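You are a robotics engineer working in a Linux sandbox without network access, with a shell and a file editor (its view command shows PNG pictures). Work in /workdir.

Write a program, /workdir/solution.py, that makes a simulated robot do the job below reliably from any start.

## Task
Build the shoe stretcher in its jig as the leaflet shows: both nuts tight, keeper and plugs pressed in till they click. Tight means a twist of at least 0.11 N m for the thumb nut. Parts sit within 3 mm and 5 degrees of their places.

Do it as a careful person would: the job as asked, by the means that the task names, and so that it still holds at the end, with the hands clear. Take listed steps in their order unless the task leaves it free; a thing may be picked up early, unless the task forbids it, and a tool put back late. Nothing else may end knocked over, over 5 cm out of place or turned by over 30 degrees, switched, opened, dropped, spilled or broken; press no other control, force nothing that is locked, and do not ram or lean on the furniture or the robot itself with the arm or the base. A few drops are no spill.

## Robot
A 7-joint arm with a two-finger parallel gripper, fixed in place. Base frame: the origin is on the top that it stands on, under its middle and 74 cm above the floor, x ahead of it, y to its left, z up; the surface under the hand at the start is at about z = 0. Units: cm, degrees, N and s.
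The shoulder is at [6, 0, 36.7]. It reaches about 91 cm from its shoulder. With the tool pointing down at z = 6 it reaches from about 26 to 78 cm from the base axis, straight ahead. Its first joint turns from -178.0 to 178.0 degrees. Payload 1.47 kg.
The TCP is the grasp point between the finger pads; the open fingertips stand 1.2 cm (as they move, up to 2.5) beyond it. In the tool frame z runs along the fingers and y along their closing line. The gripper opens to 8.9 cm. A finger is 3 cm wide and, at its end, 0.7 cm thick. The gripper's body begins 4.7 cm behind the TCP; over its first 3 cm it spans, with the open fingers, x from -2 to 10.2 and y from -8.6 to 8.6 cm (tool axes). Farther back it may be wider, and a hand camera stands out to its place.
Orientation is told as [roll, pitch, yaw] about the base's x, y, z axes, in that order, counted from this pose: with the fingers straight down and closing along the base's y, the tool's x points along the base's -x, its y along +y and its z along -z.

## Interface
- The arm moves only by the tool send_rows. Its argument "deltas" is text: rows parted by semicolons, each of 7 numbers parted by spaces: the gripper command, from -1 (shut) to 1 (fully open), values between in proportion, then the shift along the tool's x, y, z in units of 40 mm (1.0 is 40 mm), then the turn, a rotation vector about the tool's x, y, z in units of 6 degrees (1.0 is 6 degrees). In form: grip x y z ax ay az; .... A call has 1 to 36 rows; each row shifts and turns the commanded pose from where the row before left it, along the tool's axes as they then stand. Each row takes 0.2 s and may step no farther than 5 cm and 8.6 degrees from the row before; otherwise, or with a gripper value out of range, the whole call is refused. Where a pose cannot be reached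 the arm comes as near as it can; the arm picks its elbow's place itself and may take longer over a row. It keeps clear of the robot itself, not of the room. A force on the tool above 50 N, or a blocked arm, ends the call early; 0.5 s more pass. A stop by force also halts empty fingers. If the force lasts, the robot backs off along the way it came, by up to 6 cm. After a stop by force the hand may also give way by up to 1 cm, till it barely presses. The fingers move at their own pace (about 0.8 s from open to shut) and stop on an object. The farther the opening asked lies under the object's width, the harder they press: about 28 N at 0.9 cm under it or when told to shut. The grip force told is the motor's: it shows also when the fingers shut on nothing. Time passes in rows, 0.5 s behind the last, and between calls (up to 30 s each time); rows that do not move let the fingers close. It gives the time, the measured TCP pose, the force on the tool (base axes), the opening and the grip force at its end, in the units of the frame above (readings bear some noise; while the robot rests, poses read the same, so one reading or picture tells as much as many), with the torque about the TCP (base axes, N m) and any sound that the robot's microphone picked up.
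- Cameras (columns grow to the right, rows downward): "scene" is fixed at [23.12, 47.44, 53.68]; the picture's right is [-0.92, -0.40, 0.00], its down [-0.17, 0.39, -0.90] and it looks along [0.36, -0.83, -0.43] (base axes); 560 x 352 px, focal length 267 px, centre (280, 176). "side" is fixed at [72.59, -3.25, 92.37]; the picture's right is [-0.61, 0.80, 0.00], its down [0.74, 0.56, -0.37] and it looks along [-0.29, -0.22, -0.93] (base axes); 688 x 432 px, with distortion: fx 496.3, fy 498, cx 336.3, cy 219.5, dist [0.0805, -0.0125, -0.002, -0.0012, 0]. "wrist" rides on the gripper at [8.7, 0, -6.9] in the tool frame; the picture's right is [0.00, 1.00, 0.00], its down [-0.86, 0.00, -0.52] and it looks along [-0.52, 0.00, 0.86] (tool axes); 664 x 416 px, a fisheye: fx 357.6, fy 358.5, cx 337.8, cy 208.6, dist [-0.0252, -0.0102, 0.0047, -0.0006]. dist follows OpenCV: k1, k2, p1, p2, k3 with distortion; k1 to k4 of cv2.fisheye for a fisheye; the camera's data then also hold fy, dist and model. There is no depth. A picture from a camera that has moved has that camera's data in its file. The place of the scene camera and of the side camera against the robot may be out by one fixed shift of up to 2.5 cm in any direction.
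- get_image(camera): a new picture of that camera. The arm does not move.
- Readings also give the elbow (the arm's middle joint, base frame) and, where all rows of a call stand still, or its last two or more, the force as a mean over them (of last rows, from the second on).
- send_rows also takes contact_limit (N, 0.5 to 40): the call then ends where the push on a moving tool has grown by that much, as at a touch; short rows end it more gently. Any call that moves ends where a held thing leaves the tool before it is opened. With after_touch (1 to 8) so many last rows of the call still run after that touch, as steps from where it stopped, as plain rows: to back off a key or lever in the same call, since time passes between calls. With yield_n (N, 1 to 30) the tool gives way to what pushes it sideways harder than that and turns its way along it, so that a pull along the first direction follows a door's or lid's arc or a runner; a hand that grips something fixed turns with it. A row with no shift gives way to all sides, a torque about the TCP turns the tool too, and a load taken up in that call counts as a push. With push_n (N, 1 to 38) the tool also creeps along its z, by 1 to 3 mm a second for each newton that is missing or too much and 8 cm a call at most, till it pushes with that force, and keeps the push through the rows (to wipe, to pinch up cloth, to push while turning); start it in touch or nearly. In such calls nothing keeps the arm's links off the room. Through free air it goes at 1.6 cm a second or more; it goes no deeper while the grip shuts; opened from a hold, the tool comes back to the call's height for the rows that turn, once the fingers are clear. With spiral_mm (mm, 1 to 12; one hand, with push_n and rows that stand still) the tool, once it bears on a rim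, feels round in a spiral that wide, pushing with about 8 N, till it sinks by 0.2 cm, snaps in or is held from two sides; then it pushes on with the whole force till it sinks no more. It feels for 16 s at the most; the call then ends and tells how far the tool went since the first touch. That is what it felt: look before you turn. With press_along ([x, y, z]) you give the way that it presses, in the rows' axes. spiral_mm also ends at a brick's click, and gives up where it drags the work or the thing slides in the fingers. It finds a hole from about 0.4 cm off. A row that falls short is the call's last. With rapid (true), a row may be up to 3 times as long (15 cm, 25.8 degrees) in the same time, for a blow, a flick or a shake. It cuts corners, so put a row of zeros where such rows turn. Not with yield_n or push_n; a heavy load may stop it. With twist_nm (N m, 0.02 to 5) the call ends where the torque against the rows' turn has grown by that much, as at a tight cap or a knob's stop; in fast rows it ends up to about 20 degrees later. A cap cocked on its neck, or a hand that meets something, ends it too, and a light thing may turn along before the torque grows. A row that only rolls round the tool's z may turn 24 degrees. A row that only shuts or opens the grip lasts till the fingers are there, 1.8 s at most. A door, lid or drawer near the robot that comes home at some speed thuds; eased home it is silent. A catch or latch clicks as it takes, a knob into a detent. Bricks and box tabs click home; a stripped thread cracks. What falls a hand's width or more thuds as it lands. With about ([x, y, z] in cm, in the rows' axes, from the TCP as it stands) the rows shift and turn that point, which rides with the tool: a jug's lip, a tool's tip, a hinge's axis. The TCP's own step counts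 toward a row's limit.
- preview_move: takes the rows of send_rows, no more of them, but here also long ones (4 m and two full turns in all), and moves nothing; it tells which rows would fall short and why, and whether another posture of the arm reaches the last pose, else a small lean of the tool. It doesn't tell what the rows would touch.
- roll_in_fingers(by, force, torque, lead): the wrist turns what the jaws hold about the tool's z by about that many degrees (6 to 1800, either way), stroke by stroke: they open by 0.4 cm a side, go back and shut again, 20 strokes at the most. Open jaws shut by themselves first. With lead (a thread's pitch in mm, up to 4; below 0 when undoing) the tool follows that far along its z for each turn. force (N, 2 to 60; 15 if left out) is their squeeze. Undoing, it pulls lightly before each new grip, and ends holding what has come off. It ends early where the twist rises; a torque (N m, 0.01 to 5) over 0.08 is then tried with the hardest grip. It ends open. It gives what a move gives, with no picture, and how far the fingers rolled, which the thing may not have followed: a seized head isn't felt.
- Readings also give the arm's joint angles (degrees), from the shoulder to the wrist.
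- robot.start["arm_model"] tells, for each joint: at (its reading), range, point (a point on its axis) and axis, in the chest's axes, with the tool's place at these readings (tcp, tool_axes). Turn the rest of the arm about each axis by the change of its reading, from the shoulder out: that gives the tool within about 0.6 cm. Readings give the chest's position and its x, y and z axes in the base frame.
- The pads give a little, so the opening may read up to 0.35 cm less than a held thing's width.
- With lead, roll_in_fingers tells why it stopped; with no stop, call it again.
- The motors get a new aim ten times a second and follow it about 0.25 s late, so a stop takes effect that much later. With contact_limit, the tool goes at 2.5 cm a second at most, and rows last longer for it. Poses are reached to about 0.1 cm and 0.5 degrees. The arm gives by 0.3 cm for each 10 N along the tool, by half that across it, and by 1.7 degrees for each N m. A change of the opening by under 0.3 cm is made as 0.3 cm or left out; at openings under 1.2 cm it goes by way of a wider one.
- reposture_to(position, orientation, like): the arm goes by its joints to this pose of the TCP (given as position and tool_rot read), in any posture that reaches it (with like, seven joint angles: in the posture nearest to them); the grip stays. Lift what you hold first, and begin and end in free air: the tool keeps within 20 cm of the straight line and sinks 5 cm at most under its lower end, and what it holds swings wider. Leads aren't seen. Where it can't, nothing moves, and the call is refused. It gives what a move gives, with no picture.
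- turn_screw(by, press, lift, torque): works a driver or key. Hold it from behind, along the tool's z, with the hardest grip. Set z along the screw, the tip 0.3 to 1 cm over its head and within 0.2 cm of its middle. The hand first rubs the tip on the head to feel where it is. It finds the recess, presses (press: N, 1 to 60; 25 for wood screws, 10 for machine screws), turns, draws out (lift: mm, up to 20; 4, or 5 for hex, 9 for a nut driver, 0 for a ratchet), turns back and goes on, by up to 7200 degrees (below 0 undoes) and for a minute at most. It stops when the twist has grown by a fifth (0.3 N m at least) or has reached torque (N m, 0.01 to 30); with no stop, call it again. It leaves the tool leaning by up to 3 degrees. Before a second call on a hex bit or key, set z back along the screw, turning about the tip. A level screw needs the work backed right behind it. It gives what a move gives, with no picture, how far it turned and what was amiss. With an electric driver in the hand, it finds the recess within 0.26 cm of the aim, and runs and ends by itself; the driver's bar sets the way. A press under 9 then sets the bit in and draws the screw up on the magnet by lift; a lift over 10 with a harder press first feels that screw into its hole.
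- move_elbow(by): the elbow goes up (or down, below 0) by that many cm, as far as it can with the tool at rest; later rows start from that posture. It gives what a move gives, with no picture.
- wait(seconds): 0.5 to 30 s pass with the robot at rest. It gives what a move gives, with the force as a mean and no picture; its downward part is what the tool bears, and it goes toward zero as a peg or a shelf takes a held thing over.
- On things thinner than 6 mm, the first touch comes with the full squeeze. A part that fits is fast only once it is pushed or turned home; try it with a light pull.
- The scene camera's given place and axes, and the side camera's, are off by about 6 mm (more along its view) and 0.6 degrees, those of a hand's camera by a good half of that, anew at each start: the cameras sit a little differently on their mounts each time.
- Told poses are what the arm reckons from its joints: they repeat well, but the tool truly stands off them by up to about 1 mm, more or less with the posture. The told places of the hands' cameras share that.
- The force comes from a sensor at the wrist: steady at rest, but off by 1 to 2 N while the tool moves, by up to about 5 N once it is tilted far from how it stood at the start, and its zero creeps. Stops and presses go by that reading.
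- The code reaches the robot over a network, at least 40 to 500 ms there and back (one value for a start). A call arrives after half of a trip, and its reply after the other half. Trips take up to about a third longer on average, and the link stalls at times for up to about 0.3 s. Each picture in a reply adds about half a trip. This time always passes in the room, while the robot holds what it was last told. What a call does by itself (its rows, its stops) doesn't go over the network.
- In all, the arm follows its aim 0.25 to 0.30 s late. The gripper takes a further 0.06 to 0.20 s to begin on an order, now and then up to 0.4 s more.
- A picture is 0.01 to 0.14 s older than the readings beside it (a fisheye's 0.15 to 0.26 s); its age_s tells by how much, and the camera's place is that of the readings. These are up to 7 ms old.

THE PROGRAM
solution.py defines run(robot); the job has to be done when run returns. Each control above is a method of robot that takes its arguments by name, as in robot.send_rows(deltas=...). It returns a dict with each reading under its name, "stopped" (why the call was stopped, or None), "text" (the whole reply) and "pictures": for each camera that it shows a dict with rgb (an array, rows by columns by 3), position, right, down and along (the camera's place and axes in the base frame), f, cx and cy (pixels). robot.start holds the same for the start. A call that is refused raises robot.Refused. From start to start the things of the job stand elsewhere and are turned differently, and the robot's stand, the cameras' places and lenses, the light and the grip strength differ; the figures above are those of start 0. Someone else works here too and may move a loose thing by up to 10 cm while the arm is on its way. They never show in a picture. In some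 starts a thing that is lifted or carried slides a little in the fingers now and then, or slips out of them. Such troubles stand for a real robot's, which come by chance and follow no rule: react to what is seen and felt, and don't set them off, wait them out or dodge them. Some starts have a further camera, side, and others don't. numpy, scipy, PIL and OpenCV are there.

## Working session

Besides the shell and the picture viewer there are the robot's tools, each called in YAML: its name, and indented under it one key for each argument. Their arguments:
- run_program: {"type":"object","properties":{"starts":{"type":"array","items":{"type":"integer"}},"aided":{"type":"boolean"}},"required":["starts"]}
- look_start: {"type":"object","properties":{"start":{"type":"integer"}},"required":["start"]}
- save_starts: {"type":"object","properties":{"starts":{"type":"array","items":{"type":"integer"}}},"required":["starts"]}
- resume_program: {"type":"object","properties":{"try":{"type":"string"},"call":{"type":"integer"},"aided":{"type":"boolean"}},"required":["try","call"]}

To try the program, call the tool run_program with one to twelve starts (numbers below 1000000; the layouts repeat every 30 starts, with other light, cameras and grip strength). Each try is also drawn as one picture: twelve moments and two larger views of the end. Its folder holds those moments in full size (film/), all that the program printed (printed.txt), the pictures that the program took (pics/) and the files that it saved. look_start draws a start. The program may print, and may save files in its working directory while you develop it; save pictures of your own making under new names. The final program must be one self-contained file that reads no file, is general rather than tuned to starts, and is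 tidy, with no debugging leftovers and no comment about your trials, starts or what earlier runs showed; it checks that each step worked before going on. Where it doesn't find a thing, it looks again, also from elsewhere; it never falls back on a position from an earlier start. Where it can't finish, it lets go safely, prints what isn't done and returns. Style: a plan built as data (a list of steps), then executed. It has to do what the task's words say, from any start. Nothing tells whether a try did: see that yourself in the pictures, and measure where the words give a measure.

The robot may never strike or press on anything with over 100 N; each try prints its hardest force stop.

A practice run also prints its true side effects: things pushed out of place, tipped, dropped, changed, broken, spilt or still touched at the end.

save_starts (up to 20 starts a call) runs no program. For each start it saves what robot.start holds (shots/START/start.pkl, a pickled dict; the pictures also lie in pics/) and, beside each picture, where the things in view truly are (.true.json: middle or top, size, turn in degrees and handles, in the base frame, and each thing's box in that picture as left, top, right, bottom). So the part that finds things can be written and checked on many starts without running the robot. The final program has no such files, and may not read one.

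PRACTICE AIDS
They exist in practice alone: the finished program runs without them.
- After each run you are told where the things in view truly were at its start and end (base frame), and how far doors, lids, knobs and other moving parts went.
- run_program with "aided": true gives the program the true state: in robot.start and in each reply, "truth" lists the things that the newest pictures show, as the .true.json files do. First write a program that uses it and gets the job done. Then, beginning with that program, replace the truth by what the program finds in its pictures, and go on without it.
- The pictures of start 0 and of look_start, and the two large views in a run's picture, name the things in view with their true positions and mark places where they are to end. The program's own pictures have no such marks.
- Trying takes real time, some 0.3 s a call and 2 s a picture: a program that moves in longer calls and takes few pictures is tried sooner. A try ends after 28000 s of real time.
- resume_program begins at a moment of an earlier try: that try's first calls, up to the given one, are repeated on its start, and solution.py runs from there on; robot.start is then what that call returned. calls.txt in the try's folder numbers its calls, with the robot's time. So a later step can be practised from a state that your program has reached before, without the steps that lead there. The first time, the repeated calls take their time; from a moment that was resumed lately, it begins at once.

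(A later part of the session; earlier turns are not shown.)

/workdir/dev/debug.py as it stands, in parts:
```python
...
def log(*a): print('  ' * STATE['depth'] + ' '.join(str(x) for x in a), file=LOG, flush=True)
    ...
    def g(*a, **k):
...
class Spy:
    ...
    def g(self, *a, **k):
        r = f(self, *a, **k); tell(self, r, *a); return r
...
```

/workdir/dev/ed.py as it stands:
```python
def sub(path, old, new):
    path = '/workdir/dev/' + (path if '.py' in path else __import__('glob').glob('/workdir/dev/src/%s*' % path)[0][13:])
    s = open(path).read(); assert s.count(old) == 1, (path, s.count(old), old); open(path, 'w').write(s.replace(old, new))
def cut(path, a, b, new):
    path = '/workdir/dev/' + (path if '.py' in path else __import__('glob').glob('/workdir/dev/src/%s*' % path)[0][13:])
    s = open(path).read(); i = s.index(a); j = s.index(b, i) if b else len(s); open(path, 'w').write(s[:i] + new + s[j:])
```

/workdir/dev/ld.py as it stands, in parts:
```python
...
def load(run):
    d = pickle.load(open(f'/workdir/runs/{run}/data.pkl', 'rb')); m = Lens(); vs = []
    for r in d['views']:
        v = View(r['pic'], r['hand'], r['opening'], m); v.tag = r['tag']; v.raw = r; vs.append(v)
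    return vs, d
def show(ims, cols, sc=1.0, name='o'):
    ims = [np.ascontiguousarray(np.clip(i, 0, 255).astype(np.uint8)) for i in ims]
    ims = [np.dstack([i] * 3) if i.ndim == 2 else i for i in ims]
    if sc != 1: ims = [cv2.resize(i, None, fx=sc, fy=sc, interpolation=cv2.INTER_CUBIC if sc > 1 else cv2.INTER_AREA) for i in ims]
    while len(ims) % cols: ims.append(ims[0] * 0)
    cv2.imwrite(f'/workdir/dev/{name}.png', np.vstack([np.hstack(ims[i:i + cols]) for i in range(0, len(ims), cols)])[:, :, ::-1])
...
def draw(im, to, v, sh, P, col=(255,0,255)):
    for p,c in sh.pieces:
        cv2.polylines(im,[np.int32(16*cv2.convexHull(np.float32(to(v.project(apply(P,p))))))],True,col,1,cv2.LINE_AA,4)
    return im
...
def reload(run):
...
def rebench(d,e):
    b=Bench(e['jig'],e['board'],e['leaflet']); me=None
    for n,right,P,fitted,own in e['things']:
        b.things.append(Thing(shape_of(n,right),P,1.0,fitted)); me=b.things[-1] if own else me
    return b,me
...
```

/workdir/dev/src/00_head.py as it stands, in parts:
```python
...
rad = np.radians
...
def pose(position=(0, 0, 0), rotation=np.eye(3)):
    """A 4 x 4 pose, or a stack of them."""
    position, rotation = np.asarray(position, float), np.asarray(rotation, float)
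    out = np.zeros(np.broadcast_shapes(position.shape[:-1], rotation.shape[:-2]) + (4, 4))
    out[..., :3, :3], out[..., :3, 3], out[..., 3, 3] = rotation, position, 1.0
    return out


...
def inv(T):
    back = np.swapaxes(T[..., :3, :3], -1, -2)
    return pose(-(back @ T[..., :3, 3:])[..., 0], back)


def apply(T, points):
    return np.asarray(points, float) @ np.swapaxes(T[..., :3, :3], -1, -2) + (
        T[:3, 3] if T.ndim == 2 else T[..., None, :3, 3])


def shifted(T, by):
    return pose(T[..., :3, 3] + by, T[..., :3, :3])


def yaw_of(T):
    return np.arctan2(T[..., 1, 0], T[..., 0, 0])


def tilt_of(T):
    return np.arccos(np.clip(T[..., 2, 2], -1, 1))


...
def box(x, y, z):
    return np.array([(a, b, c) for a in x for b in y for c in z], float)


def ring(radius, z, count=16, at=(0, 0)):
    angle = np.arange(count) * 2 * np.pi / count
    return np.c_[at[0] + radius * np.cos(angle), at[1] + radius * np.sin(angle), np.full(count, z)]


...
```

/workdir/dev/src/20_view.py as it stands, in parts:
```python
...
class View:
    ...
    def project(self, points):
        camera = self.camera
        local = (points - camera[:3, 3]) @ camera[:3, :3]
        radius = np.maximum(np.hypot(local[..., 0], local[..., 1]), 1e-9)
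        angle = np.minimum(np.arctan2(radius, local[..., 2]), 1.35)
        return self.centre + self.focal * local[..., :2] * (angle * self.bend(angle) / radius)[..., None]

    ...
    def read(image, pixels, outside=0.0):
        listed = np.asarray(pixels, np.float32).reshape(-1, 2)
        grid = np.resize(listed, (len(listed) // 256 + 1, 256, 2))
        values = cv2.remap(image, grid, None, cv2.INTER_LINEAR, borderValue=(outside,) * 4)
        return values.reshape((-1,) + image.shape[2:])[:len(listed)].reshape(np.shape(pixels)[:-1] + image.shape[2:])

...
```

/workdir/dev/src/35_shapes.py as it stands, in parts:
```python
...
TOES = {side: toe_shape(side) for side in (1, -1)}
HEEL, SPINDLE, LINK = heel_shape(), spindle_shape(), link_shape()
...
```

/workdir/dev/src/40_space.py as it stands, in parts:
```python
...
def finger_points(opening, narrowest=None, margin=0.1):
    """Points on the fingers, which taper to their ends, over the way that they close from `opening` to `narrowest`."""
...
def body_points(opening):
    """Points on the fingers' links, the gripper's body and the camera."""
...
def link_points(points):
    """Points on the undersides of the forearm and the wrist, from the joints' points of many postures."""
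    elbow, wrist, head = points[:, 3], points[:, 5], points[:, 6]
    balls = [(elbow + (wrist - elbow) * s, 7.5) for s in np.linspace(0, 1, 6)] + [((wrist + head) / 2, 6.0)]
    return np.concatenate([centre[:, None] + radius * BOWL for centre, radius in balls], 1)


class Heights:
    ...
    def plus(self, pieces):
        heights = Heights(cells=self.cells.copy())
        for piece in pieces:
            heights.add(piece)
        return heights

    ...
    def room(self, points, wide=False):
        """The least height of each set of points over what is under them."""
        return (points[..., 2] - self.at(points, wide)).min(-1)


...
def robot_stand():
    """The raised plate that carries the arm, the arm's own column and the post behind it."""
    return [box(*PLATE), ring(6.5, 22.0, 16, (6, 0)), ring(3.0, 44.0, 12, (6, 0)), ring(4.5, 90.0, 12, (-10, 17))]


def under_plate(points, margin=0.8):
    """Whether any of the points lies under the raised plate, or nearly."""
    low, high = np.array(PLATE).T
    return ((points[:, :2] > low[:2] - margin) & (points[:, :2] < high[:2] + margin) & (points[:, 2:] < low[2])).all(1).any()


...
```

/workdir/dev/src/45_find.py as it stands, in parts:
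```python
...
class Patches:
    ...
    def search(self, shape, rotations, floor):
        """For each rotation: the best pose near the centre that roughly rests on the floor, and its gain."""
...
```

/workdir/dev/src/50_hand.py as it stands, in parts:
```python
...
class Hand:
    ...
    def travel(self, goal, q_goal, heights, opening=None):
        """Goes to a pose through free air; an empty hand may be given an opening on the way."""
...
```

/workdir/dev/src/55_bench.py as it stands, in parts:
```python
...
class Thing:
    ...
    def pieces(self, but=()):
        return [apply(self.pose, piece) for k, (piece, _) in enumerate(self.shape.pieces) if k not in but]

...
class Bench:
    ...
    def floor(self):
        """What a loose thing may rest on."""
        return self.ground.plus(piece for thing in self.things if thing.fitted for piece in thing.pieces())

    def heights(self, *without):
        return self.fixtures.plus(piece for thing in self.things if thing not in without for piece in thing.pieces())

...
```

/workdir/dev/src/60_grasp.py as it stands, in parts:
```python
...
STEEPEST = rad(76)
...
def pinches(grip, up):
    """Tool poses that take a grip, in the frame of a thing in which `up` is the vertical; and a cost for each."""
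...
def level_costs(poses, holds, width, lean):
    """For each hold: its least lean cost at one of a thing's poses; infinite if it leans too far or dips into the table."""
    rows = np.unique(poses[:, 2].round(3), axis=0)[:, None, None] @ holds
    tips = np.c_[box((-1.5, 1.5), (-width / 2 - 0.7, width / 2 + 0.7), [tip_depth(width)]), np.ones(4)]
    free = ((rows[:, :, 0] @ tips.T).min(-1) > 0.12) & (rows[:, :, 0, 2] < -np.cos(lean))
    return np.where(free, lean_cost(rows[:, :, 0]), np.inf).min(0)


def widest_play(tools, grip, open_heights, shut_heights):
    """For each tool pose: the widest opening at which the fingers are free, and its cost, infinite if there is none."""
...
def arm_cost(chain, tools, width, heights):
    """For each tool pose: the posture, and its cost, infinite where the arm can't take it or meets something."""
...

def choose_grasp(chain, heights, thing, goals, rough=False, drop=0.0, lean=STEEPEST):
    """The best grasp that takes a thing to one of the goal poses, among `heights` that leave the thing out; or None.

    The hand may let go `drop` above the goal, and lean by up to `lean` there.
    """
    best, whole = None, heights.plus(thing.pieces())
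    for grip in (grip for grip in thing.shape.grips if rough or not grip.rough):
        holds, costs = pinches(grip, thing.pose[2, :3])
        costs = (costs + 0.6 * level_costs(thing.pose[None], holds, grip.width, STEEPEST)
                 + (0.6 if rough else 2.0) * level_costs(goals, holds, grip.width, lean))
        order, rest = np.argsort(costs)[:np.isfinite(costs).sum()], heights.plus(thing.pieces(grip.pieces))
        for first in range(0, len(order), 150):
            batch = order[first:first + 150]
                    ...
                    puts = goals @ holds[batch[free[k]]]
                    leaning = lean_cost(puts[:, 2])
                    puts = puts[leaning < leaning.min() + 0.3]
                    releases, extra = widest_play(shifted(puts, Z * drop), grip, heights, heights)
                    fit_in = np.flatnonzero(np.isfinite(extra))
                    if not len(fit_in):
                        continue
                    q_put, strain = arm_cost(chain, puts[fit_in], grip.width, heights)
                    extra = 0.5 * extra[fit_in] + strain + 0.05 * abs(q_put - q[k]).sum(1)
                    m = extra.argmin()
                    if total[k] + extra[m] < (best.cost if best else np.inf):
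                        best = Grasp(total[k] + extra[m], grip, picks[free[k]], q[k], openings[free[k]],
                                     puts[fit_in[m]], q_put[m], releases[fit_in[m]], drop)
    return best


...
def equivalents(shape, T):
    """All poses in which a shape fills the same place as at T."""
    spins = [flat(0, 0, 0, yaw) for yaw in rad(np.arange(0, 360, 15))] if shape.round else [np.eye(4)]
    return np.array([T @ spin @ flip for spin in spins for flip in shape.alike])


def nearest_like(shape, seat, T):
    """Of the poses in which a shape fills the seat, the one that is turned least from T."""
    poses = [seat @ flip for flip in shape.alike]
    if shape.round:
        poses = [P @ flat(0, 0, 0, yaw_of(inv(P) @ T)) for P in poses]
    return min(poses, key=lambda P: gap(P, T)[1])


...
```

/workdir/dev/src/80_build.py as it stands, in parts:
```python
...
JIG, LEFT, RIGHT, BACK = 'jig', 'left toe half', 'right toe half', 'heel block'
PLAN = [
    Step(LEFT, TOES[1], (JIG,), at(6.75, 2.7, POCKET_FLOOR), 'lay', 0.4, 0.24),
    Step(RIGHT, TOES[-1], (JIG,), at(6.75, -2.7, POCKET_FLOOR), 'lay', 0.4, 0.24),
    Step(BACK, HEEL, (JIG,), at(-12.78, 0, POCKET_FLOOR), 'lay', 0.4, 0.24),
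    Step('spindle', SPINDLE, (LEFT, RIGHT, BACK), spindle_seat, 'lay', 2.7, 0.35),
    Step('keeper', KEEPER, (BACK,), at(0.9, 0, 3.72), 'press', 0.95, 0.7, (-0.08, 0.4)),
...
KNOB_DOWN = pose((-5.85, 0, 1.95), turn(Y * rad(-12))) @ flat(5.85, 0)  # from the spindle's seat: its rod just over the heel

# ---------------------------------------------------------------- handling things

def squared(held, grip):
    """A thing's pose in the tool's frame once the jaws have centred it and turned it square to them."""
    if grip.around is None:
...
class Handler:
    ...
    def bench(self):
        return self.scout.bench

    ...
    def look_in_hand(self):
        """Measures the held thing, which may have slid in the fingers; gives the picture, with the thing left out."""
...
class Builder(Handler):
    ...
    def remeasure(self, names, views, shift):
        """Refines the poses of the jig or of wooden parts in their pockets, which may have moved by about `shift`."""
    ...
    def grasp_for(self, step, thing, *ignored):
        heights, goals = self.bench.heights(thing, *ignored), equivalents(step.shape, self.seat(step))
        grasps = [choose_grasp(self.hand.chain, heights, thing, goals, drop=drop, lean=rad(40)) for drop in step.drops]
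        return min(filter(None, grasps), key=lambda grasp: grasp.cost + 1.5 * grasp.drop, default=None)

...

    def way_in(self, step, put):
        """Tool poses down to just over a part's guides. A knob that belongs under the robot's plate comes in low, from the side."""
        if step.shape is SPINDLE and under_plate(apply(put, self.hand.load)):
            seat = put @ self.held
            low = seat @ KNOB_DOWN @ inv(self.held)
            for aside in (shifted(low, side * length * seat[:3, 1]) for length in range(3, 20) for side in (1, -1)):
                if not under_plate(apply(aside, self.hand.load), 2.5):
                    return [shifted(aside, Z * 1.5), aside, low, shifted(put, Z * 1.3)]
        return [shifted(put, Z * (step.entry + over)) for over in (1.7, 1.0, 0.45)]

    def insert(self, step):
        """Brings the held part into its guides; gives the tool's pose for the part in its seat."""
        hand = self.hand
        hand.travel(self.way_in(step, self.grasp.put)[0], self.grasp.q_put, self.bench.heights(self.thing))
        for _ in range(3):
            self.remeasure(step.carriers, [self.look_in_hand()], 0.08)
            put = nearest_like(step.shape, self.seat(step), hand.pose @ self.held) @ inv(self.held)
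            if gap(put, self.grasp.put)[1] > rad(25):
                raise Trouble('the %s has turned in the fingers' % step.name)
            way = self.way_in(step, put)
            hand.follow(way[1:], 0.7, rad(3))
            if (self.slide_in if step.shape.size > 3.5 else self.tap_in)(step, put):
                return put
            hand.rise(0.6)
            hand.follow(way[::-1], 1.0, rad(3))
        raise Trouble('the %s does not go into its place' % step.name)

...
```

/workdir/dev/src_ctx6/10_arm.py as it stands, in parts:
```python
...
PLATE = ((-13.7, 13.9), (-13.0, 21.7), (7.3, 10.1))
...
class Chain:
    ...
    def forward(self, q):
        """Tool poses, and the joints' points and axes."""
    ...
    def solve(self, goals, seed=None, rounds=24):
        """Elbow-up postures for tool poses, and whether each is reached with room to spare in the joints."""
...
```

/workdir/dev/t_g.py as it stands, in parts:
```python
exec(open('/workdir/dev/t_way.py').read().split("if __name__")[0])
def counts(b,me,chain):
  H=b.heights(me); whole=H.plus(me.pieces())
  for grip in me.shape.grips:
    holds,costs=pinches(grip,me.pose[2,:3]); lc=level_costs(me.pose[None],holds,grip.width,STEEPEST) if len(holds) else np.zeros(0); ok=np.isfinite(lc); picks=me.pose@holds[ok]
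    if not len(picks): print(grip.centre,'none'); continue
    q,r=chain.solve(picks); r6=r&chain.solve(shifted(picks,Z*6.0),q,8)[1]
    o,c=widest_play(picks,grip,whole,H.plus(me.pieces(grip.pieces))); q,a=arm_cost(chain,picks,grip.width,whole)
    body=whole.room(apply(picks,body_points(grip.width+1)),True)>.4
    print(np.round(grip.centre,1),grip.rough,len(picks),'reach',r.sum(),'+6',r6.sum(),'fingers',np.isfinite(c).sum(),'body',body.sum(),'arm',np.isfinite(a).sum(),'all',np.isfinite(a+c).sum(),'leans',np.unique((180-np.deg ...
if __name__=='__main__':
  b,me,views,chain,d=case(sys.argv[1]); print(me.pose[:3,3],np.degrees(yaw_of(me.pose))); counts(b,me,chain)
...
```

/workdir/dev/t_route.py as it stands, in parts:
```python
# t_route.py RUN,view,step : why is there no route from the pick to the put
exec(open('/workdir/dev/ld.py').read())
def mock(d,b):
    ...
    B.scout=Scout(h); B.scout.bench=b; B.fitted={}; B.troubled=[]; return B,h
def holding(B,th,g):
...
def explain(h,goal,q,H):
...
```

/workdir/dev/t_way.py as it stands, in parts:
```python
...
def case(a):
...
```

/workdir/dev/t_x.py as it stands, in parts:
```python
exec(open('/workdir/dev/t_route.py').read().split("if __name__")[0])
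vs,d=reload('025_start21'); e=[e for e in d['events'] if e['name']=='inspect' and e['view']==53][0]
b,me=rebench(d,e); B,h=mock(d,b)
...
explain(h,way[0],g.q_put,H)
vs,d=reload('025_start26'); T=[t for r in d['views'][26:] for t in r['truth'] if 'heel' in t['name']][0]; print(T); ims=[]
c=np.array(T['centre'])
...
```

```bash
cd /workdir/dev; sed -n 258,310p src/45_find.py; cat ed.py sm lg
```

```text
    for tilt, lean in tilts:
        level = tilt % 180 == 0 and abs(lean) < 2
        yaws = [0] if shape.round and level else np.arange(0, 180 if level else 360, 15 if fine else 24)
        out += [(turn(Z * rad(yaw)) @ turn(X * rad(lean)) @ turn(Y * rad(tilt)), lean == 0) for yaw in yaws]
    return np.array([rotation for rotation, _ in out]), np.array([rest for _, rest in out])


def unsupported(shape, T, floor):
    """How far a pose floats over the floor, and how far it sinks into it."""
    points = apply(T, shape.points)
    under = floor.at(points[:, None] + ring(0.25, 0, 6))
    return np.maximum([(points[:, 2] - under.max(1)).min() - 0.1, (under.min(1) - points[:, 2]).max() - 0.1], 0)


def levelled(shape, T, views, floor):
    """A pose that is all but upright on a level floor, refitted to stand on it; any other pose as it is."""
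    under = floor.at(apply(T, shape.points))
    if tilt_of(T) > rad(3) or np.ptp(under) > 0.05 or abs(T[2, 3] - under[0]) > 0.3:
        return T
    return fit(shape, flat(*T[:2, 3], under[0], yaw_of(T)), views, np.r_[1, 1, 0.01, 1e-3, 1e-3, 0.1], (0.2, 0.12))[0]


def settled(shape, T, floor):
    """A pose lowered or raised onto the floor, where that is level and near; one that is all but upright is made so."""
    if tilt_of(T) < rad(6) and shape.size < 3.5:
        T = flat(*apply(T, shape.centre), yaw_of(T)) @ pose(-shape.centre)
    points = apply(T, shape.points)
    under = floor.at(points[:, None] + ring(0.2, 0, 6))
    low, high = ((points[:, 2] - level).min() for level in (under.max(1), under.min(1)))
    return shifted(T, -Z * low) if high - low < 0.03 and abs(low) < 0.35 else shifted(T, Z * 0.08)


def find_small(shapes, point, views, scene, fine=False):
    """The shape and pose that best explain the patch of colour at a point, with the share of its outline that agrees."""
    found, floor = [], scene.floor
    for colour in {shape.colour for shape in shapes}:
        kin = [shape for shape in shapes if shape.colour == colour]
        size = max(shape.size for shape in kin)
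        coarse, sharp = (Patches(views, colour, point, size, cell, scene) for cell in (0.14, 0.07))
        for shape in kin if coarse.cuts else []:
            rotations, rests = attitudes(shape, fine)
            poses, gains = coarse.search(shape, rotations, floor)
            order = np.argsort(-gains - 0.02 * rests)
            axes = rotations[order][:, :, 2] if shape.round else np.c_[rotations[order][:, :, 2], abs(rotations[order][:, :, 1])]
            tried = [order[k] for k in thinned(axes, 0.5)[:5 if fine else 1]]
            tilts = rotations[order, 2, 2].round(2)
            tried += [order[(tilts == tilt) & rests[order]][0] for tilt in set(tilts[rests[order]]) if fine]
            for k in (k for k in set(tried) if gains[k] > max(0.4, 0.5 * gains.max())):
                axes = turn(Z * yaw_of(pose(rotation=rotations[k] @ turn(Z * np.pi / 2))))
                spread = np.r_[1, 1, 1 if fine else 0.2, [0.01 if rests[k] else 0.25] * 2, 0.3]
                T, agreed = fit(shape, poses[k], views, spread, (0.35, 0.2, 0.12) if fine else (0.3, 0.2), axes)
                floats, sinks = unsupported(shape, T, floor)
                gain = (sharp.gain(shape, T) + 0.3 * contours(shape, T, views, scene.heights) + 0.3 * agreed
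def sub(path, old, new):
    path = '/workdir/dev/' + (path if '.py' in path else __import__('glob').glob('/workdir/dev/src/%s*' % path)[0][13:])
    s = open(path).read(); assert s.count(old) == 1, (path, s.count(old), old); open(path, 'w').write(s.replace(old, new))
def cut(path, a, b, new):
    path = '/workdir/dev/' + (path if '.py' in path else __import__('glob').glob('/workdir/dev/src/%s*' % path)[0][13:])
    s = open(path).read(); i = s.index(a); j = s.index(b, i) if b else len(s); open(path, 'w').write(s[:i] + new + s[j:])
#!/usr/bin/env python
# sm RUN... : one line per attempt at a step
import sys, glob, re
for run in sys.argv[1:]:
    for d in sorted(glob.glob('/workdir/runs/*%s' % run) or glob.glob('/workdir/runs/%s*' % run)):
        print('==', d.split('/')[-1]); out = []; last = ''; g = ''; seen = set(); chk = ''; tap = None
        def flush():
            global chk
            if out: print(' '.join(out + [chk])[:420])
            out.clear(); seen.clear(); chk = ''
        for l in open(d + '/log.txt'):
            s = l.strip(); nums = lambda t: [float(x) for x in re.findall(r'-?\d+\.?\d*(?:e-?\d+)?', t)]
            if s.startswith('> do'): flush(); out.append(re.sub(r'> do +(.*) \[call (\d+).*', r'\1#\2:', s).replace(' half', '').replace(' plug', 'P').replace('left ', 'L').replace('right ', 'R'))
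            elif s.startswith('< inspect False'): out.append('gone(%s)' % re.search(r'<([a-z ]+) \[', s).group(1).split()[-1])
            elif s.startswith('< choose_grasp <'): g = re.sub(r'.*c([\d.]+) .*lean (\S+) .*', r'c\1 l\2', s)
            elif s.startswith('> put_aside'): out.append('ASIDE(%s t%.0f)' % (re.search(r'<([a-z ]+) \[', s).group(1).split()[-1], float(re.search(r' t([\d.]+) s', s).group(1))))
            elif s.startswith('> nudge'): out.append('NUDGE')
            elif s.startswith('> insert'): out.append(g.split()[-1])
            elif s.startswith('in hand') and 'TRUE' in s:
                v = nums(s[s.index('d['):])
                if max(map(abs, v[:3])) > 0.17 or 2 < v[4] < 178: out.append('HAND%s t%d' % (v[:3], v[4]))
            elif s.startswith('touch'): out.append('T%.2f' % (nums(s)[-1] - 0.25) if 'True' in s else 'T-')
            elif s.startswith('leaned'): out[-1] += '>%.2f' % nums(s)[-1]; tap = nums(s)[1:3]
            elif s.startswith('spiral'): out.append('SP%s' % nums(s))
            elif s.startswith('pushed'): out.append(('@%s ' % tap if tap else '') + '%dN%s' % (nums(s)[0], '*' if 'True' in s else ' noclick %.2f' % nums(s)[-1]))
            elif s.startswith('> press'): out.append('PRESS')
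            elif 'roll_in_fingers' in s: out.append('r%d%s' % (float((re.search(r"rolled': (-?[\d.]+)", s) or [0, 0])[1]), '!' if 'twist' in s else ''))
            elif s.startswith('> check'): last = 'check'
            elif s.startswith('fit') and last == 'check': v = nums(s[s.index('moved'):]); chk = '| chk %s a%.2f' % (v[:3], v[6])
            elif s.startswith('TROUBLE') and s not in seen: seen.add(s); out.append('!!' + s[8:70])
            elif 'passed its limit' in s: out.append('FORCE' + re.search(r'at (\d+) N', s).group(1) + s.split()[0])
            elif 'SHORT' in s: out.append('short' + s.split()[0])
            elif s.startswith(('end calls', 'Traceback')) or 'Error' in s: flush(); print(s[:200])
            if s.startswith(('> do', '> recover')): last = ''
            if s.startswith(('> do', 'pushed')): tap = None
        flush()
#!/bin/bash
# lg RUN [from-pattern] [lines] [width]
f=$(ls -d /workdir/runs/*$1 | tail -1)/log.txt
sed "s/'stops so far': '[^']*',\? \?//; s/'stops so far': \[[^]]*\],\? \?//; s/'stops so far': [0-9]*,\? \?//; s/ {}$//; s/out of reach, approached as far as the arm can/SHORT/" $f | grep -v '^ *view\|send_rows {} p[^]]*] q[^]]*] F[^]]*] M[^]]*] w[0-9.]* *$' | sed -n "/${2:-> do}/,\$p" | cut -c1-${4:-230} | head -${3:-80}
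```

```bash
cd /workdir/dev; export OMP_NUM_THREADS=1; cat > t_x2.py <<'E'
exec(open('/workdir/dev/t_way.py').read().split("if __name__")[0])
b,me,views,chain,d=case('025_start16,37'); H=b.heights(me); whole=H.plus(me.pieces())
print(me.pose[:3,3],np.degrees(yaw_of(me.pose)))
for grip in me.shape.grips:
    holds,costs=pinches(grip,me.pose[2,:3]); lc=level_costs(me.pose[None],holds,grip.width,STEEPEST); ok=np.isfinite(lc); picks=me.pose@holds[ok]
    q,r=chain.solve(picks); r6=r&chain.solve(shifted(picks,Z*6.0),q,8)[1]
    o,c=widest_play(picks,grip,whole,H.plus(me.pieces(grip.pieces)))
    body=whole.room(apply(picks,body_points(grip.width+1)),True); link=whole.room(link_points(chain.forward(q)[1]),True)
    T=chain.forward(q)[0]; miss=np.linalg.norm(T[:,:3,3]-picks[:,:3,3],axis=1)
    print(grip.centre, len(picks))
    for k in np.flatnonzero((body>.4))[:200:8]: print('  lean %.0f'%(180-np.degrees(tilt_of(picks[k]))),picks[k][:3,3],picks[k][:3,0],'r',r[k],r6[k],'fing',c[k],'body %.1f link %.1f miss %.2f'%(body[k],link[k],miss[k]),np.degrees(q[k]).round())
print(np.degrees(chain.low),np.degrees(chain.high))
show([draw(np.ascontiguousarray(np.uint8(v.rgb)),lambda x:x,v,me.shape,me.pose) for v in views],2,0.7)
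E
timeout 200 python t_x2.py
```

```text
[-0.492 23.353  0.003] -84.64256464617571
(1.0, 0, 3.0) 568
  lean 45 [-0.478 23.2    4.698] [-0.066  0.704 -0.707] r True True fing inf body 0.4 link -31.2 miss 0.00 [102.  32.   0. 134.   5.  59.   2.]
  lean 50 [-0.458 22.992  5.039] [ 0.06  -0.64   0.766] r False False fing inf body 0.5 link -38.5 miss 0.00 [ 102.   35.    0.  129.    5.   65. -178.]
(0, 0, 2.2) 488
(-0.4, 0, 2.6) 548
  lean 45 [-0.572 24.207  4.687] [-0.066  0.704 -0.707] r True True fing inf body 0.4 link -31.6 miss 0.00 [102.  33.   0. 131.   5.  61.   2.]
  lean 35 [-0.516 23.611  4.407] [-0.076  0.816 -0.574] r True True fing inf body 0.6 link -41.9 miss 0.00 [103.  26.   0. 142.   6.  47.   2.]
  lean 30 [-0.643 24.964  3.513] [-0.081  0.862 -0.5  ] r True True fing 0.0 body 0.7 link -42.0 miss 0.00 [103.  26.   0. 143.   6.  41.   2.]
  lean 25 [-0.635 24.88   3.615] [-0.085  0.902 -0.423] r True True fing 0.0 body 0.9 link -47.8 miss 0.00 [103.  22.   0. 148.   6.  34.   2.]
  lean 20 [-0.675 25.303  3.522] [-0.088  0.936 -0.342] r True True fing 0.0 body 0.9 link -54.1 miss 0.00 [104.  21.   0. 152.   6.  27.   2.]
  lean 10 [-0.658 25.12   3.779] [-0.092  0.981 -0.174] r True True fing 0.0 body 1.2 link -64.4 miss 0.00 [106.  17.   0. 161.   8.  13.   2.]
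  lean 25 [-0.682 25.377  3.383] [ 0.085 -0.902  0.423] r False False fing 0.0 body 0.4 link -48.0 miss 0.00 [ 103.   23.    0.  147.    6.   34. -178.]
  lean 30 [-0.688 25.438  3.238] [ 0.081 -0.862  0.5  ] r False False fing 0.0 body 0.4 link -42.3 miss 0.00 [ 103.   27.    0.  142.    6.   41. -178.]
  lean 35 [-0.516 23.611  4.407] [ 0.076 -0.816  0.574] r False False fing inf body 0.6 link -41.9 miss 0.00 [ 103.   26.    0.  142.    6.   47. -178.]
  lean 40 [-0.68  25.359  3.594] [ 0.072 -0.763  0.643] r False False fing 0.0 body 0.6 link -31.4 miss 0.00 [ 102.   32.    0.  133.    5.   54. -178.]
  lean 45 [-0.688 25.439  3.449] [ 0.066 -0.704  0.707] r False False fing 0.0 body 1.4 link -32.8 miss 0.00 [ 101.   36.    0.  128.    5.   60. -178.]
  lean 50 [-0.727 25.858  2.877] [ 0.06  -0.64   0.766] r False False fing 0.0 body 0.8 link 12.5 miss 0.00 [ 101.   42.    0.  122.    5.   67. -178.]
  lean 55 [-0.605 24.56   4.576] [ 0.054 -0.571  0.819] r False False fing inf body 1.2 link 13.1 miss 0.00 [ 101.   41.    0.  121.    5.   73. -178.]
  lean 65 [-0.682 25.372  3.363] [ 0.039 -0.421  0.906] r False False fing 0.0 body 1.1 link 9.2 miss 0.00 [ 101.   53.    0.  108.    5.   84. -178.]
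  lean 70 [-0.65  25.041  4.298] [ 0.032 -0.341  0.94 ] r False False fing 0.0 body 1.9 link 8.6 miss 0.00 [ 100.   55.    0.  104.    5.   91. -178.]
(0, -0.8, 2.6) 548
(0, 0.8, 2.6) 548
[-175. -116. -175.   -3. -175.  -95. -175.] [175. 118. 175. 181. 175. 178. 175.]
```

```bash
cd /workdir/dev; export OMP_NUM_THREADS=1; cat > t_x2.py <<'E'
exec(open('/workdir/dev/ld.py').read())
ims=[]
for run in ('025_start16','025_start26','025_start21'):
    vs,d=reload(run); n=0
    for c,lim in ((np.array([-10,17,12.]),2),(np.array([13,0,3.]),2)):
        n=0; last=None
        for k in range(len(vs)):
            r=d['views'][k]; cam=r['hand']@d['mount']; l=apply(inv(cam),c)
            if l[2]>0 and np.hypot(l[0],l[1])/l[2]<0.75 and abs(l[1])/l[2]<0.55 and np.linalg.norm(l)<60 and (last is None or np.linalg.norm(cam[:3,3]-last)>10) and n<lim:
                v=vs[k]; im=np.ascontiguousarray(np.uint8(np.clip(v.rgb*1.3,0,255))); last=cam[:3,3]
                for z in (10.1,20,30): cv2.polylines(im,[np.int32(v.project(ring(4.5,z,24,(-10,17))))],True,(255,0,255),1)
                for z in (0,7.3): cv2.polylines(im,[np.int32(v.project(ring(10,z,24,(6,0))))],True,(0,255,255),1)
                cv2.putText(im,'%s %d'%(run,k),(5,15),0,.5,(255,255,0)); ims.append(im); n+=1
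show(ims[:9],3,0.75)
E
timeout 200 python t_x2.py
```

```text
(no output)
```

View /workdir/dev/o.png

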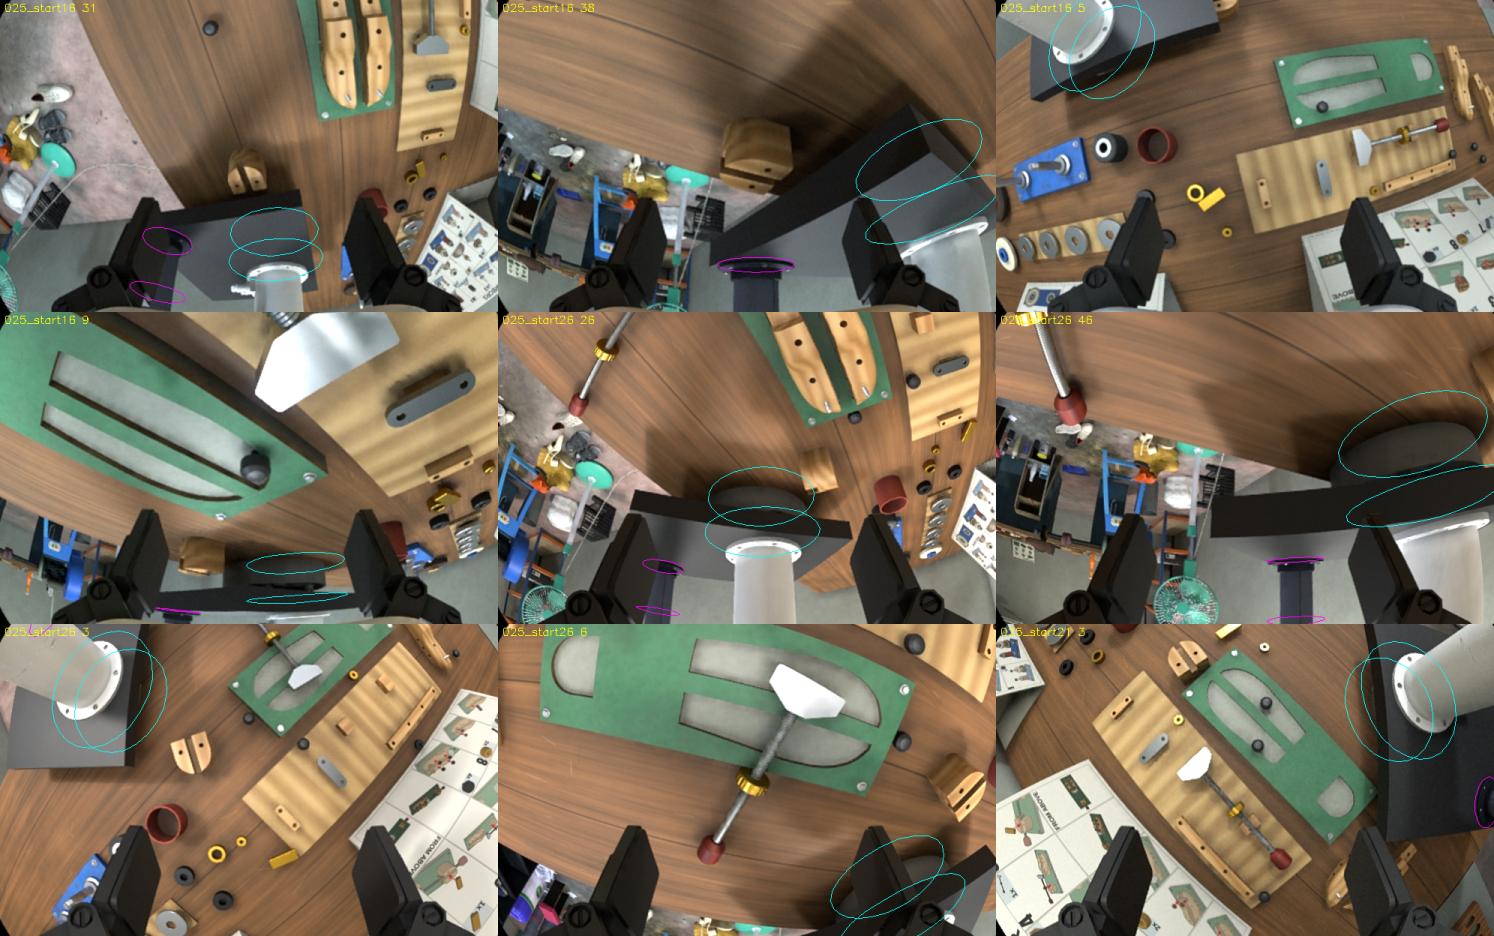

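```bash
cd /workdir/dev; export OMP_NUM_THREADS=1; python - <<'E'
from ed import *
sub('40','''    """The raised plate that carries the arm, the arm's own column and the post behind it."""
    return [box(*PLATE), ring(6.5, 22.0, 16, (6, 0)), ring(3.0, 44.0, 12, (6, 0)), ring(4.5, 90.0, 12, (-10, 17))]''','''    """The raised plate that carries the arm, its pedestal, the arm's own column, and the post behind it with its flange."""
    return [box(*PLATE), ring(10.0, 7.3, 24, (6, 0)), ring(6.5, 22.0, 16, (6, 0)), ring(3.0, 44.0, 12, (6, 0)),
            ring(3.0, 90.0, 12, (-10, 17)), ring(4.5, 11.5, 12, (-10, 17))]''')
E
timeout 200 python t_g.py 025_start16,37
cat > t_slip.py <<'E'
import glob,pickle,re,numpy as np
for f in sorted(glob.glob('/workdir/runs/02[1-9]*/log.txt')+glob.glob('/workdir/runs/0[3-9]*/log.txt')):
    L=open(f).read().splitlines(); d=None; last=None; part=None
    for i,l in enumerate(L):
        if l.strip().startswith('> take'): part=re.search(r'<([a-z ]+) \[',l).group(1)
        if 'left the tool' in l and l.strip().startswith('#'):
            z=float(re.search(r'p\[([^]]*)\]',l).group(1).split(',')[2])
            nxt=[m for m in L[i:] if '< inspect' in m and part in m.split('TRUE')[-1]][:1]
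            print(f.split('/')[-2],part,'z %.0f'%z, nxt and nxt[0].split('tilt')[-1])
E
python t_slip.py
```

```text
[-0.492 23.353  0.003] -84.64256464617571
[1. 0. 3.] 0.0 568 reach 175 +6 139 fingers 0 body 9 arm 4 all 0 leans [25. 30. 40. 45.]
[0.  0.  2.2] 0.0 488 reach 298 +6 280 fingers 0 body 0 arm 0 all 0 leans []
[-0.4  0.   2.6] 2.0 548 reach 200 +6 140 fingers 198 body 113 arm 40 all 26 leans [15. 20. 25. 30. 35. 40. 45.]
[ 0.  -0.8  2.6] 3.0 548 reach 354 +6 334 fingers 0 body 0 arm 0 all 0 leans []
[0.  0.8 2.6] 3.0 548 reach 348 +6 336 fingers 0 body 0 arm 0 all 0 leans []
021_start0 spindle z 6  5
021_start0 plug z 6  118
021_start0 plug z 5  93
021_start6 thumb nut z 12  0
022_start10 plug z 12  0
023_start6 thumb nut z 13  0
023_start6 plug z 11  180
023_start6 plug z 7  180
023_start6 plug z 10  171
023_start6 plug z 9  93
024_start15 plug z 9  180
024_start15 keeper z 16  0
024_start15 plug z 8  0
024_start15 plug z 12  93
024_start20 plug z 10  0
024_start21 spindle z 9  12
024_start22 keeper z 15  180
024_start22 keeper z 8  90
024_start22 keeper z 10  90
024_start22 toe link z 13  153
024_start23 plug z 18  0
024_start24 plug z 6  180
025_start19 thumb nut z 10  0
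025_start21 plug z 5  0
025_start22 heel block z 11  0
025_start22 spindle z 10  24
025_start22 keeper z 18  51
025_start25 spindle z 10  0
025_start26 heel block z 10 []
025_start27 toe half z 8  0
025_start27 spindle z 12  0
```

```bash
cd /workdir/dev; export OMP_NUM_THREADS=1; python - <<'E'
from ed import *
cut('80','    def way_in(self, step, put):','    def insert(self, step):','')
sub('80','''

# ---------------------------------------------------------------- handling things
''','''

def way_in(step, seat):
    """The stations on a part's way down to just over its guides, each as the motion that takes it there from its seat.

    A knob that belongs under the robot's plate comes in low, from the side.
    """
    points = apply(seat, step.shape.points)
    if step.shape is SPINDLE and under_plate(points):
        low = seat @ KNOB_DOWN @ inv(seat)
        for aside in (shifted(low, side * length * seat[:3, 1]) for length in range(3, 20) for side in (1, -1)):
            if not under_plate(apply(aside, points), 2.5):
                return np.array([shifted(aside, Z * 1.5), aside, low, pose(Z * 1.3)])
    return pose([Z * (step.entry + over) for over in (1.7, 1.0, 0.45)])


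# ---------------------------------------------------------------- handling things
''')
sub('80','''        heights, goals = self.bench.heights(thing, *ignored), equivalents(step.shape, self.seat(step))
        grasps = [choose_grasp(self.hand.chain, heights, thing, goals, drop=drop, lean=rad(40)) for drop in step.drops]
''','''        heights, seat = self.bench.heights(thing, *ignored), self.seat(step)
        goals, via = equivalents(step.shape, seat), [motion for motion in way_in(step, seat) if tilt_of(motion) > 0.01]
        grasps = [choose_grasp(self.hand.chain, heights, thing, goals, drop=drop, lean=rad(40), via=via) for drop in step.drops]
''')
sub('80','''        hand.travel(self.way_in(step, self.grasp.put)[0], self.grasp.q_put, self.bench.heights(self.thing))
        for _ in range(3):
            self.remeasure(step.carriers, [self.look_in_hand()], 0.08)
            put = nearest_like(step.shape, self.seat(step), hand.pose @ self.held) @ inv(self.held)
''','''        start = way_in(step, self.seat(step))[0] @ self.grasp.put
        hand.travel(start, hand.chain.solve(start[None], self.grasp.q_put)[0][0], self.bench.heights(self.thing))
        for _ in range(3):
            self.remeasure(step.carriers, [self.look_in_hand()], 0.08)
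            seat = self.seat(step)
            put = nearest_like(step.shape, seat, hand.pose @ self.held) @ inv(self.held)
''')
sub('80','way = self.way_in(step, put)','way = way_in(step, seat) @ put')
sub('60','''rough=False, drop=0.0, lean=STEEPEST):''','''rough=False, drop=0.0, lean=STEEPEST, via=()):''')
sub('60','''    The hand may let go `drop` above the goal, and lean by up to `lean` there.
''','''    The hand may let go `drop` above the goal and lean by up to `lean` there; it has to be free for the motions `via` from there.
''')
sub('60','''                    extra = 0.5 * extra[fit_in] + strain + 0.05 * abs(q_put - q[k]).sum(1)
''','''                    strain += sum(arm_cost(chain, motion @ puts[fit_in], grip.width, heights)[1] for motion in via)
                    extra = 0.5 * extra[fit_in] + strain + 0.05 * abs(q_put - q[k]).sum(1)
''')
E
cat > t_x.py <<'E'
exec(open('/workdir/dev/t_route.py').read().split("if __name__")[0])
vs,d=reload('025_start21'); e=[e for e in d['events'] if e['name']=='inspect' and e['view']==53][0]
b,me=rebench(d,e); B,h=mock(d,b)
for t in b.things:
    if t.fitted: B.fitted[{TOES[1]:LEFT,TOES[-1]:RIGHT,HEEL:BACK}.get(t.shape,t.shape.name)]=t
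t=time.time(); g=B.grasp_for(PLAN[3],me); print(time.time()-t, g.cost, g.grip.centre,180-np.degrees(tilt_of(g.put))); holding(B,me,g); B.held=inv(g.pick)@me.pose; way=np.r_[way_in(PLAN[3],B.seat(PLAN[3]))@g.put,[g.put]]; H=b.heights(me)
q,ok=h.chain.solve(way); print(ok,np.degrees(q).round(),H.room(apply(way,body_points(1.0))),H.room(link_points(h.chain.forward(q)[1])),way[:,:3,3], H.room(apply(way,finger_points(1.0))))
print([b.floor.room(apply(T,h.load)) for T in way])
explain(h,way[0],q[0],H)
E
timeout 250 python t_x.py; timeout 250 python t_route.py 025_start16,37,aside
```

```text
21.33991050720215 6.630126408470657 (4.8, 0, 0) 20.963593463388833
[ True  True  True  True  True] [[ 52.   3.  -0. 156. -34.  47. 127.]
 [ 52.   6.  -0. 155. -36.  44. 129.]
 [ 53.  -1.  -0. 165. -37.  42. 131.]
 [ 41.   3.  -0. 167. -35.  29. 118.]
 [ 40.   7.  -0. 166. -39.  26. 121.]] [10.734  9.234  8.765  6.458  5.158] [17.961 17.515 12.168 15.22  15.306] [[26.947 15.411 11.951]
 [26.947 15.411 10.451]
 [23.387 11.9   10.451]
 [23.814 11.468  7.734]
 [23.814 11.468  6.434]] [7.276 5.776 5.676 3.08  1.78 ]
[np.float64(5.357236511029059), np.float64(3.8572365110290594), np.float64(0.4081410347403036), np.float64(-0.2820499999999999), np.float64(-1.5820500000000006)]
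q [ 80.  25.   0. 136. -31.  34. 106.] -> [ 52.   3.  -0. 156. -34.  47. 127.] from [16.598 35.497  5.334] to [26.947 15.411 11.951]
starts [[2.0, 8.0, 4.0], [2.0, 8.0, 13.0], [2.0, 8.0, 28.0], [0.0, 0.0, 0.0], [0.0, 0.0, 4.0], [0.0, 0.0, 8.0], [0.0, 0.0, 13.0], [0.0, 0.0, 20.0], [0.0, 0.0, 28.0], [0.0, 0.0, 36.0], [2.0, 8.0, 4.0], [2.0, 8.0, 6.0], [2.0, 8.0, 8.0], [2.0, 8.0, 13.0], [2.0, 8.0, 20.0], [2.0, 8.0, 30.0]]
ends [[10.0, 7.0, 4.0], [10.0, 7.0, 13.0], [10.0, 7.0, 28.0], [0.0, 0.0, 0.0], [0.0, 0.0, 4.0], [0.0, 0.0, 8.0], [10.0, 7.0, 4.0], [10.0, 7.0, 6.0], [10.0, 7.0, 8.0], [10.0, 7.0, 13.0], [10.0, 7.0, 20.0], [10.0, 7.0, 30.0]]
route 10 0.1s
detour 21 0.0s
[[17.5, 34.7, 5.7, 21.4], [21.3, 30.2, 7.7, 23.8], [24.3, 25.1, 9.4, 26.3], [26.2, 19.8, 10.9, 28.7], [26.9, 15.4, 12.0, 30.7]]
q [103.  16.  -0. 150.   5.  39.   3.] -> [ 99.  45.   0. 100.   5.  60.   6.] from [-0.564 24.576  6.292] to [-3.108 46.16   6.028]
starts [[-3.0, 12.0, 4.0], [-3.0, 12.0, 13.0], [-3.0, 12.0, 28.0]]
ends [[-2.0, 8.0, 4.0], [-2.0, 8.0, 13.0], [-2.0, 8.0, 28.0], [0.0, 0.0, 0.0], [0.0, 0.0, 4.0], [0.0, 0.0, 8.0], [0.0, 0.0, 13.0], [0.0, 0.0, 20.0], [0.0, 0.0, 28.0], [0.0, 0.0, 36.0], [-2.0, 8.0, 4.0], [-2.0, 8.0, 6.0], [-2.0, 8.0, 8.0], [-2.0, 8.0, 13.0], [-2.0, 8.0, 20.0], [-2.0, 8.0, 30.0]]
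route 9 0.0s
detour 28 0.1s
[[-0.7, 25.6, 6.3, 24.9], [-0.9, 30.4, 6.6, 24.1], [-0.9, 35.1, 6.9, 23.4], [-0.5, 39.6, 7.2, 22.7], [-0.8, 43.2, 7.1, 22.9], [-2.7, 45.7, 6.2, 24.6]]
```

```bash
cd /workdir/dev; ./mk; python - <<'E'
import pickle
d=pickle.load(open('/workdir/runs/025_start26/data.pkl','rb'))
print([t for r in d['views'][26:] for t in r['truth'] if 'heel' in t['name']][0])
E
```

```text
{'name': 'heel block', 'centre': [19.5, -4.7, 2.7], 'size': [5.4, 5.4, 4.6], 'yaw': 130.0, 'tilt': 90, 'foot_top_z': [0.0, 5.4]}
```

run_program:
  starts: [16,21]
  aided: true

```text
start 16: the program ran to its end; ended at 1705 s after 539 calls; force stops 0; side effects: none; picture: runs/026_start16/film.png
truly, at the start (base frame, cm): toe half middle [29.3, 68.5, 2.2], turned -5.0 degrees; toe half middle [35.9, 77.9, 2.2], turned 16.0 degrees; heel block middle [5.9, 23.4, 2.3], turned -90.0 degrees; spreader spindle middle [36.3, 48.5, 3.0], turned -91.0 degrees; toe link middle [39.4, 31.7, 1.9], turned -91.0 degrees; brass keeper middle [38.0, 13.4, 0.9], turned -158.0 degrees; thumb nut middle [44.1, 14.3, 0.5], turned -148.0 degrees; bunion plug middle [42.9, 60.5, 1.8], turned 114.0 degrees; bunion plug middle [47.1, 72.2, 1.0], turned -13.0 degrees; thumb nut middle [44.2, 40.4, 1.3], turned 129.0 degrees; bunion plug middle [28.3, 34.3, 2.2], turned 178.0 degrees; bunion plug middle [43.5, 69.4, 1.0], turned -114.0 degrees; brass spacer middle [36.4, 11.1, 0.7], turned -106.0 degrees; knurled nut middle [43.0, 3.5, 0.7], turned -90.0 degrees; sanding sleeve middle [27.5, 7.2, 2.5], turned -90.0 degrees; knurled nut middle [35.5, 2.0, 0.7], turned -90.0 degrees
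truly, at the end (base frame, cm): toe half middle [21.8, 39.2, 3.4], turned -90.0 degrees; toe half middle [27.2, 39.2, 3.4], turned -90.0 degrees; heel block middle [24.4, 58.8, 3.5], turned -89.0 degrees; spreader spindle middle [24.4, 55.7, 4.6], turned -90.0 degrees; toe link middle [24.4, 33.6, 4.2], turned -89.0 degrees; brass keeper middle [24.4, 57.9, 5.8], turned -89.0 degrees; thumb nut middle [22.3, 33.6, 4.9], turned -108.0 degrees; bunion plug middle [21.9, 37.0, 4.1], turned -114.0 degrees; bunion plug middle [22.3, 42.2, 5.5], turned 3.0 degrees; thumb nut middle [26.7, 33.7, 4.9], turned 130.0 degrees; bunion plug middle [27.1, 37.1, 4.2], turned -177.0 degrees; bunion plug middle [26.7, 42.3, 5.5], turned -114.0 degrees; parts board middle [39.4, 40.5, 1.3], turned -91.0 degrees; sanding sleeve middle [27.5, 7.2, 2.5], turned -90.0 degrees; brass spacer middle [36.3, 11.3, 0.7], turned -104.0 degrees; leaflet middle [58.8, 46.6, 13.3], turned -93.0 degrees
The shoe stretcher is built.

start 21: the program ran to its end; ended at 2528 s after 874 calls; force stops 0; side effects: none; picture: runs/026_start21/film.png
truly, at the start (base frame, cm): toe half middle [14.8, 27.5, 2.2], turned 53.0 degrees; toe half middle [8.7, 31.1, 2.2], turned 42.0 degrees; heel block middle [42.8, -6.1, 2.3], turned 125.0 degrees; spreader spindle middle [33.8, 18.5, 3.0], turned -48.0 degrees; toe link middle [47.7, 8.5, 1.9], turned -48.0 degrees; brass keeper middle [36.2, -12.6, 0.9], turned 130.0 degrees; thumb nut middle [43.7, 3.9, 1.3], turned -4.0 degrees; bunion plug middle [31.2, 8.3, 2.2], turned 175.0 degrees; bunion plug middle [29.9, 32.3, 1.8], turned 114.0 degrees; thumb nut middle [30.0, -9.1, 0.5], turned 124.0 degrees; bunion plug middle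 [9.8, 39.6, 1.0], turned 14.0 degrees; bunion plug middle [29.9, 1.6, 2.2], turned 142.0 degrees; sanding sleeve middle [56.8, -17.9, 2.5], turned -45.0 degrees; brass spacer middle [61.9, -10.3, 0.7], turned -45.0 degrees; rubber drum middle [61.5, -25.5, 2.5], turned -45.0 degrees; knurled nut middle [66.1, -15.9, 0.7], turned -45.0 degrees
truly, at the end (base frame, cm): toe half middle [30.0, 0.8, 3.4], turned -45.0 degrees; toe half middle [33.8, 4.6, 3.4], turned -45.0 degrees; heel block middle [18.2, 16.5, 3.5], turned -45.0 degrees; spreader spindle middle [20.3, 14.4, 4.6], turned -45.0 degrees; toe link middle [35.9, -1.2, 4.2], turned -44.0 degrees; brass keeper middle [18.8, 15.9, 5.8], turned 136.0 degrees; thumb nut middle [34.3, -2.8, 4.9], turned -34.0 degrees; bunion plug middle [28.0, 3.4, 6.1], turned 180.0 degrees; bunion plug middle [31.6, -0.7, 4.2], turned 163.0 degrees; thumb nut middle [37.4, 0.3, 4.9], turned -159.0 degrees; bunion plug middle [31.3, 6.4, 5.6], turned -51.0 degrees; bunion plug middle [35.3, 3.0, 4.1], turned 168.0 degrees; parts board middle [41.6, 14.8, 1.3], turned -48.0 degrees; sanding sleeve middle [56.8, -17.9, 2.5], turned -45.0 degrees; brass spacer middle [61.9, -10.3, 0.7], turned -45.0 degrees; leaflet middle [53.5, 31.5, 13.3], turned -45.0 degrees
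The shoe stretcher is built.
```

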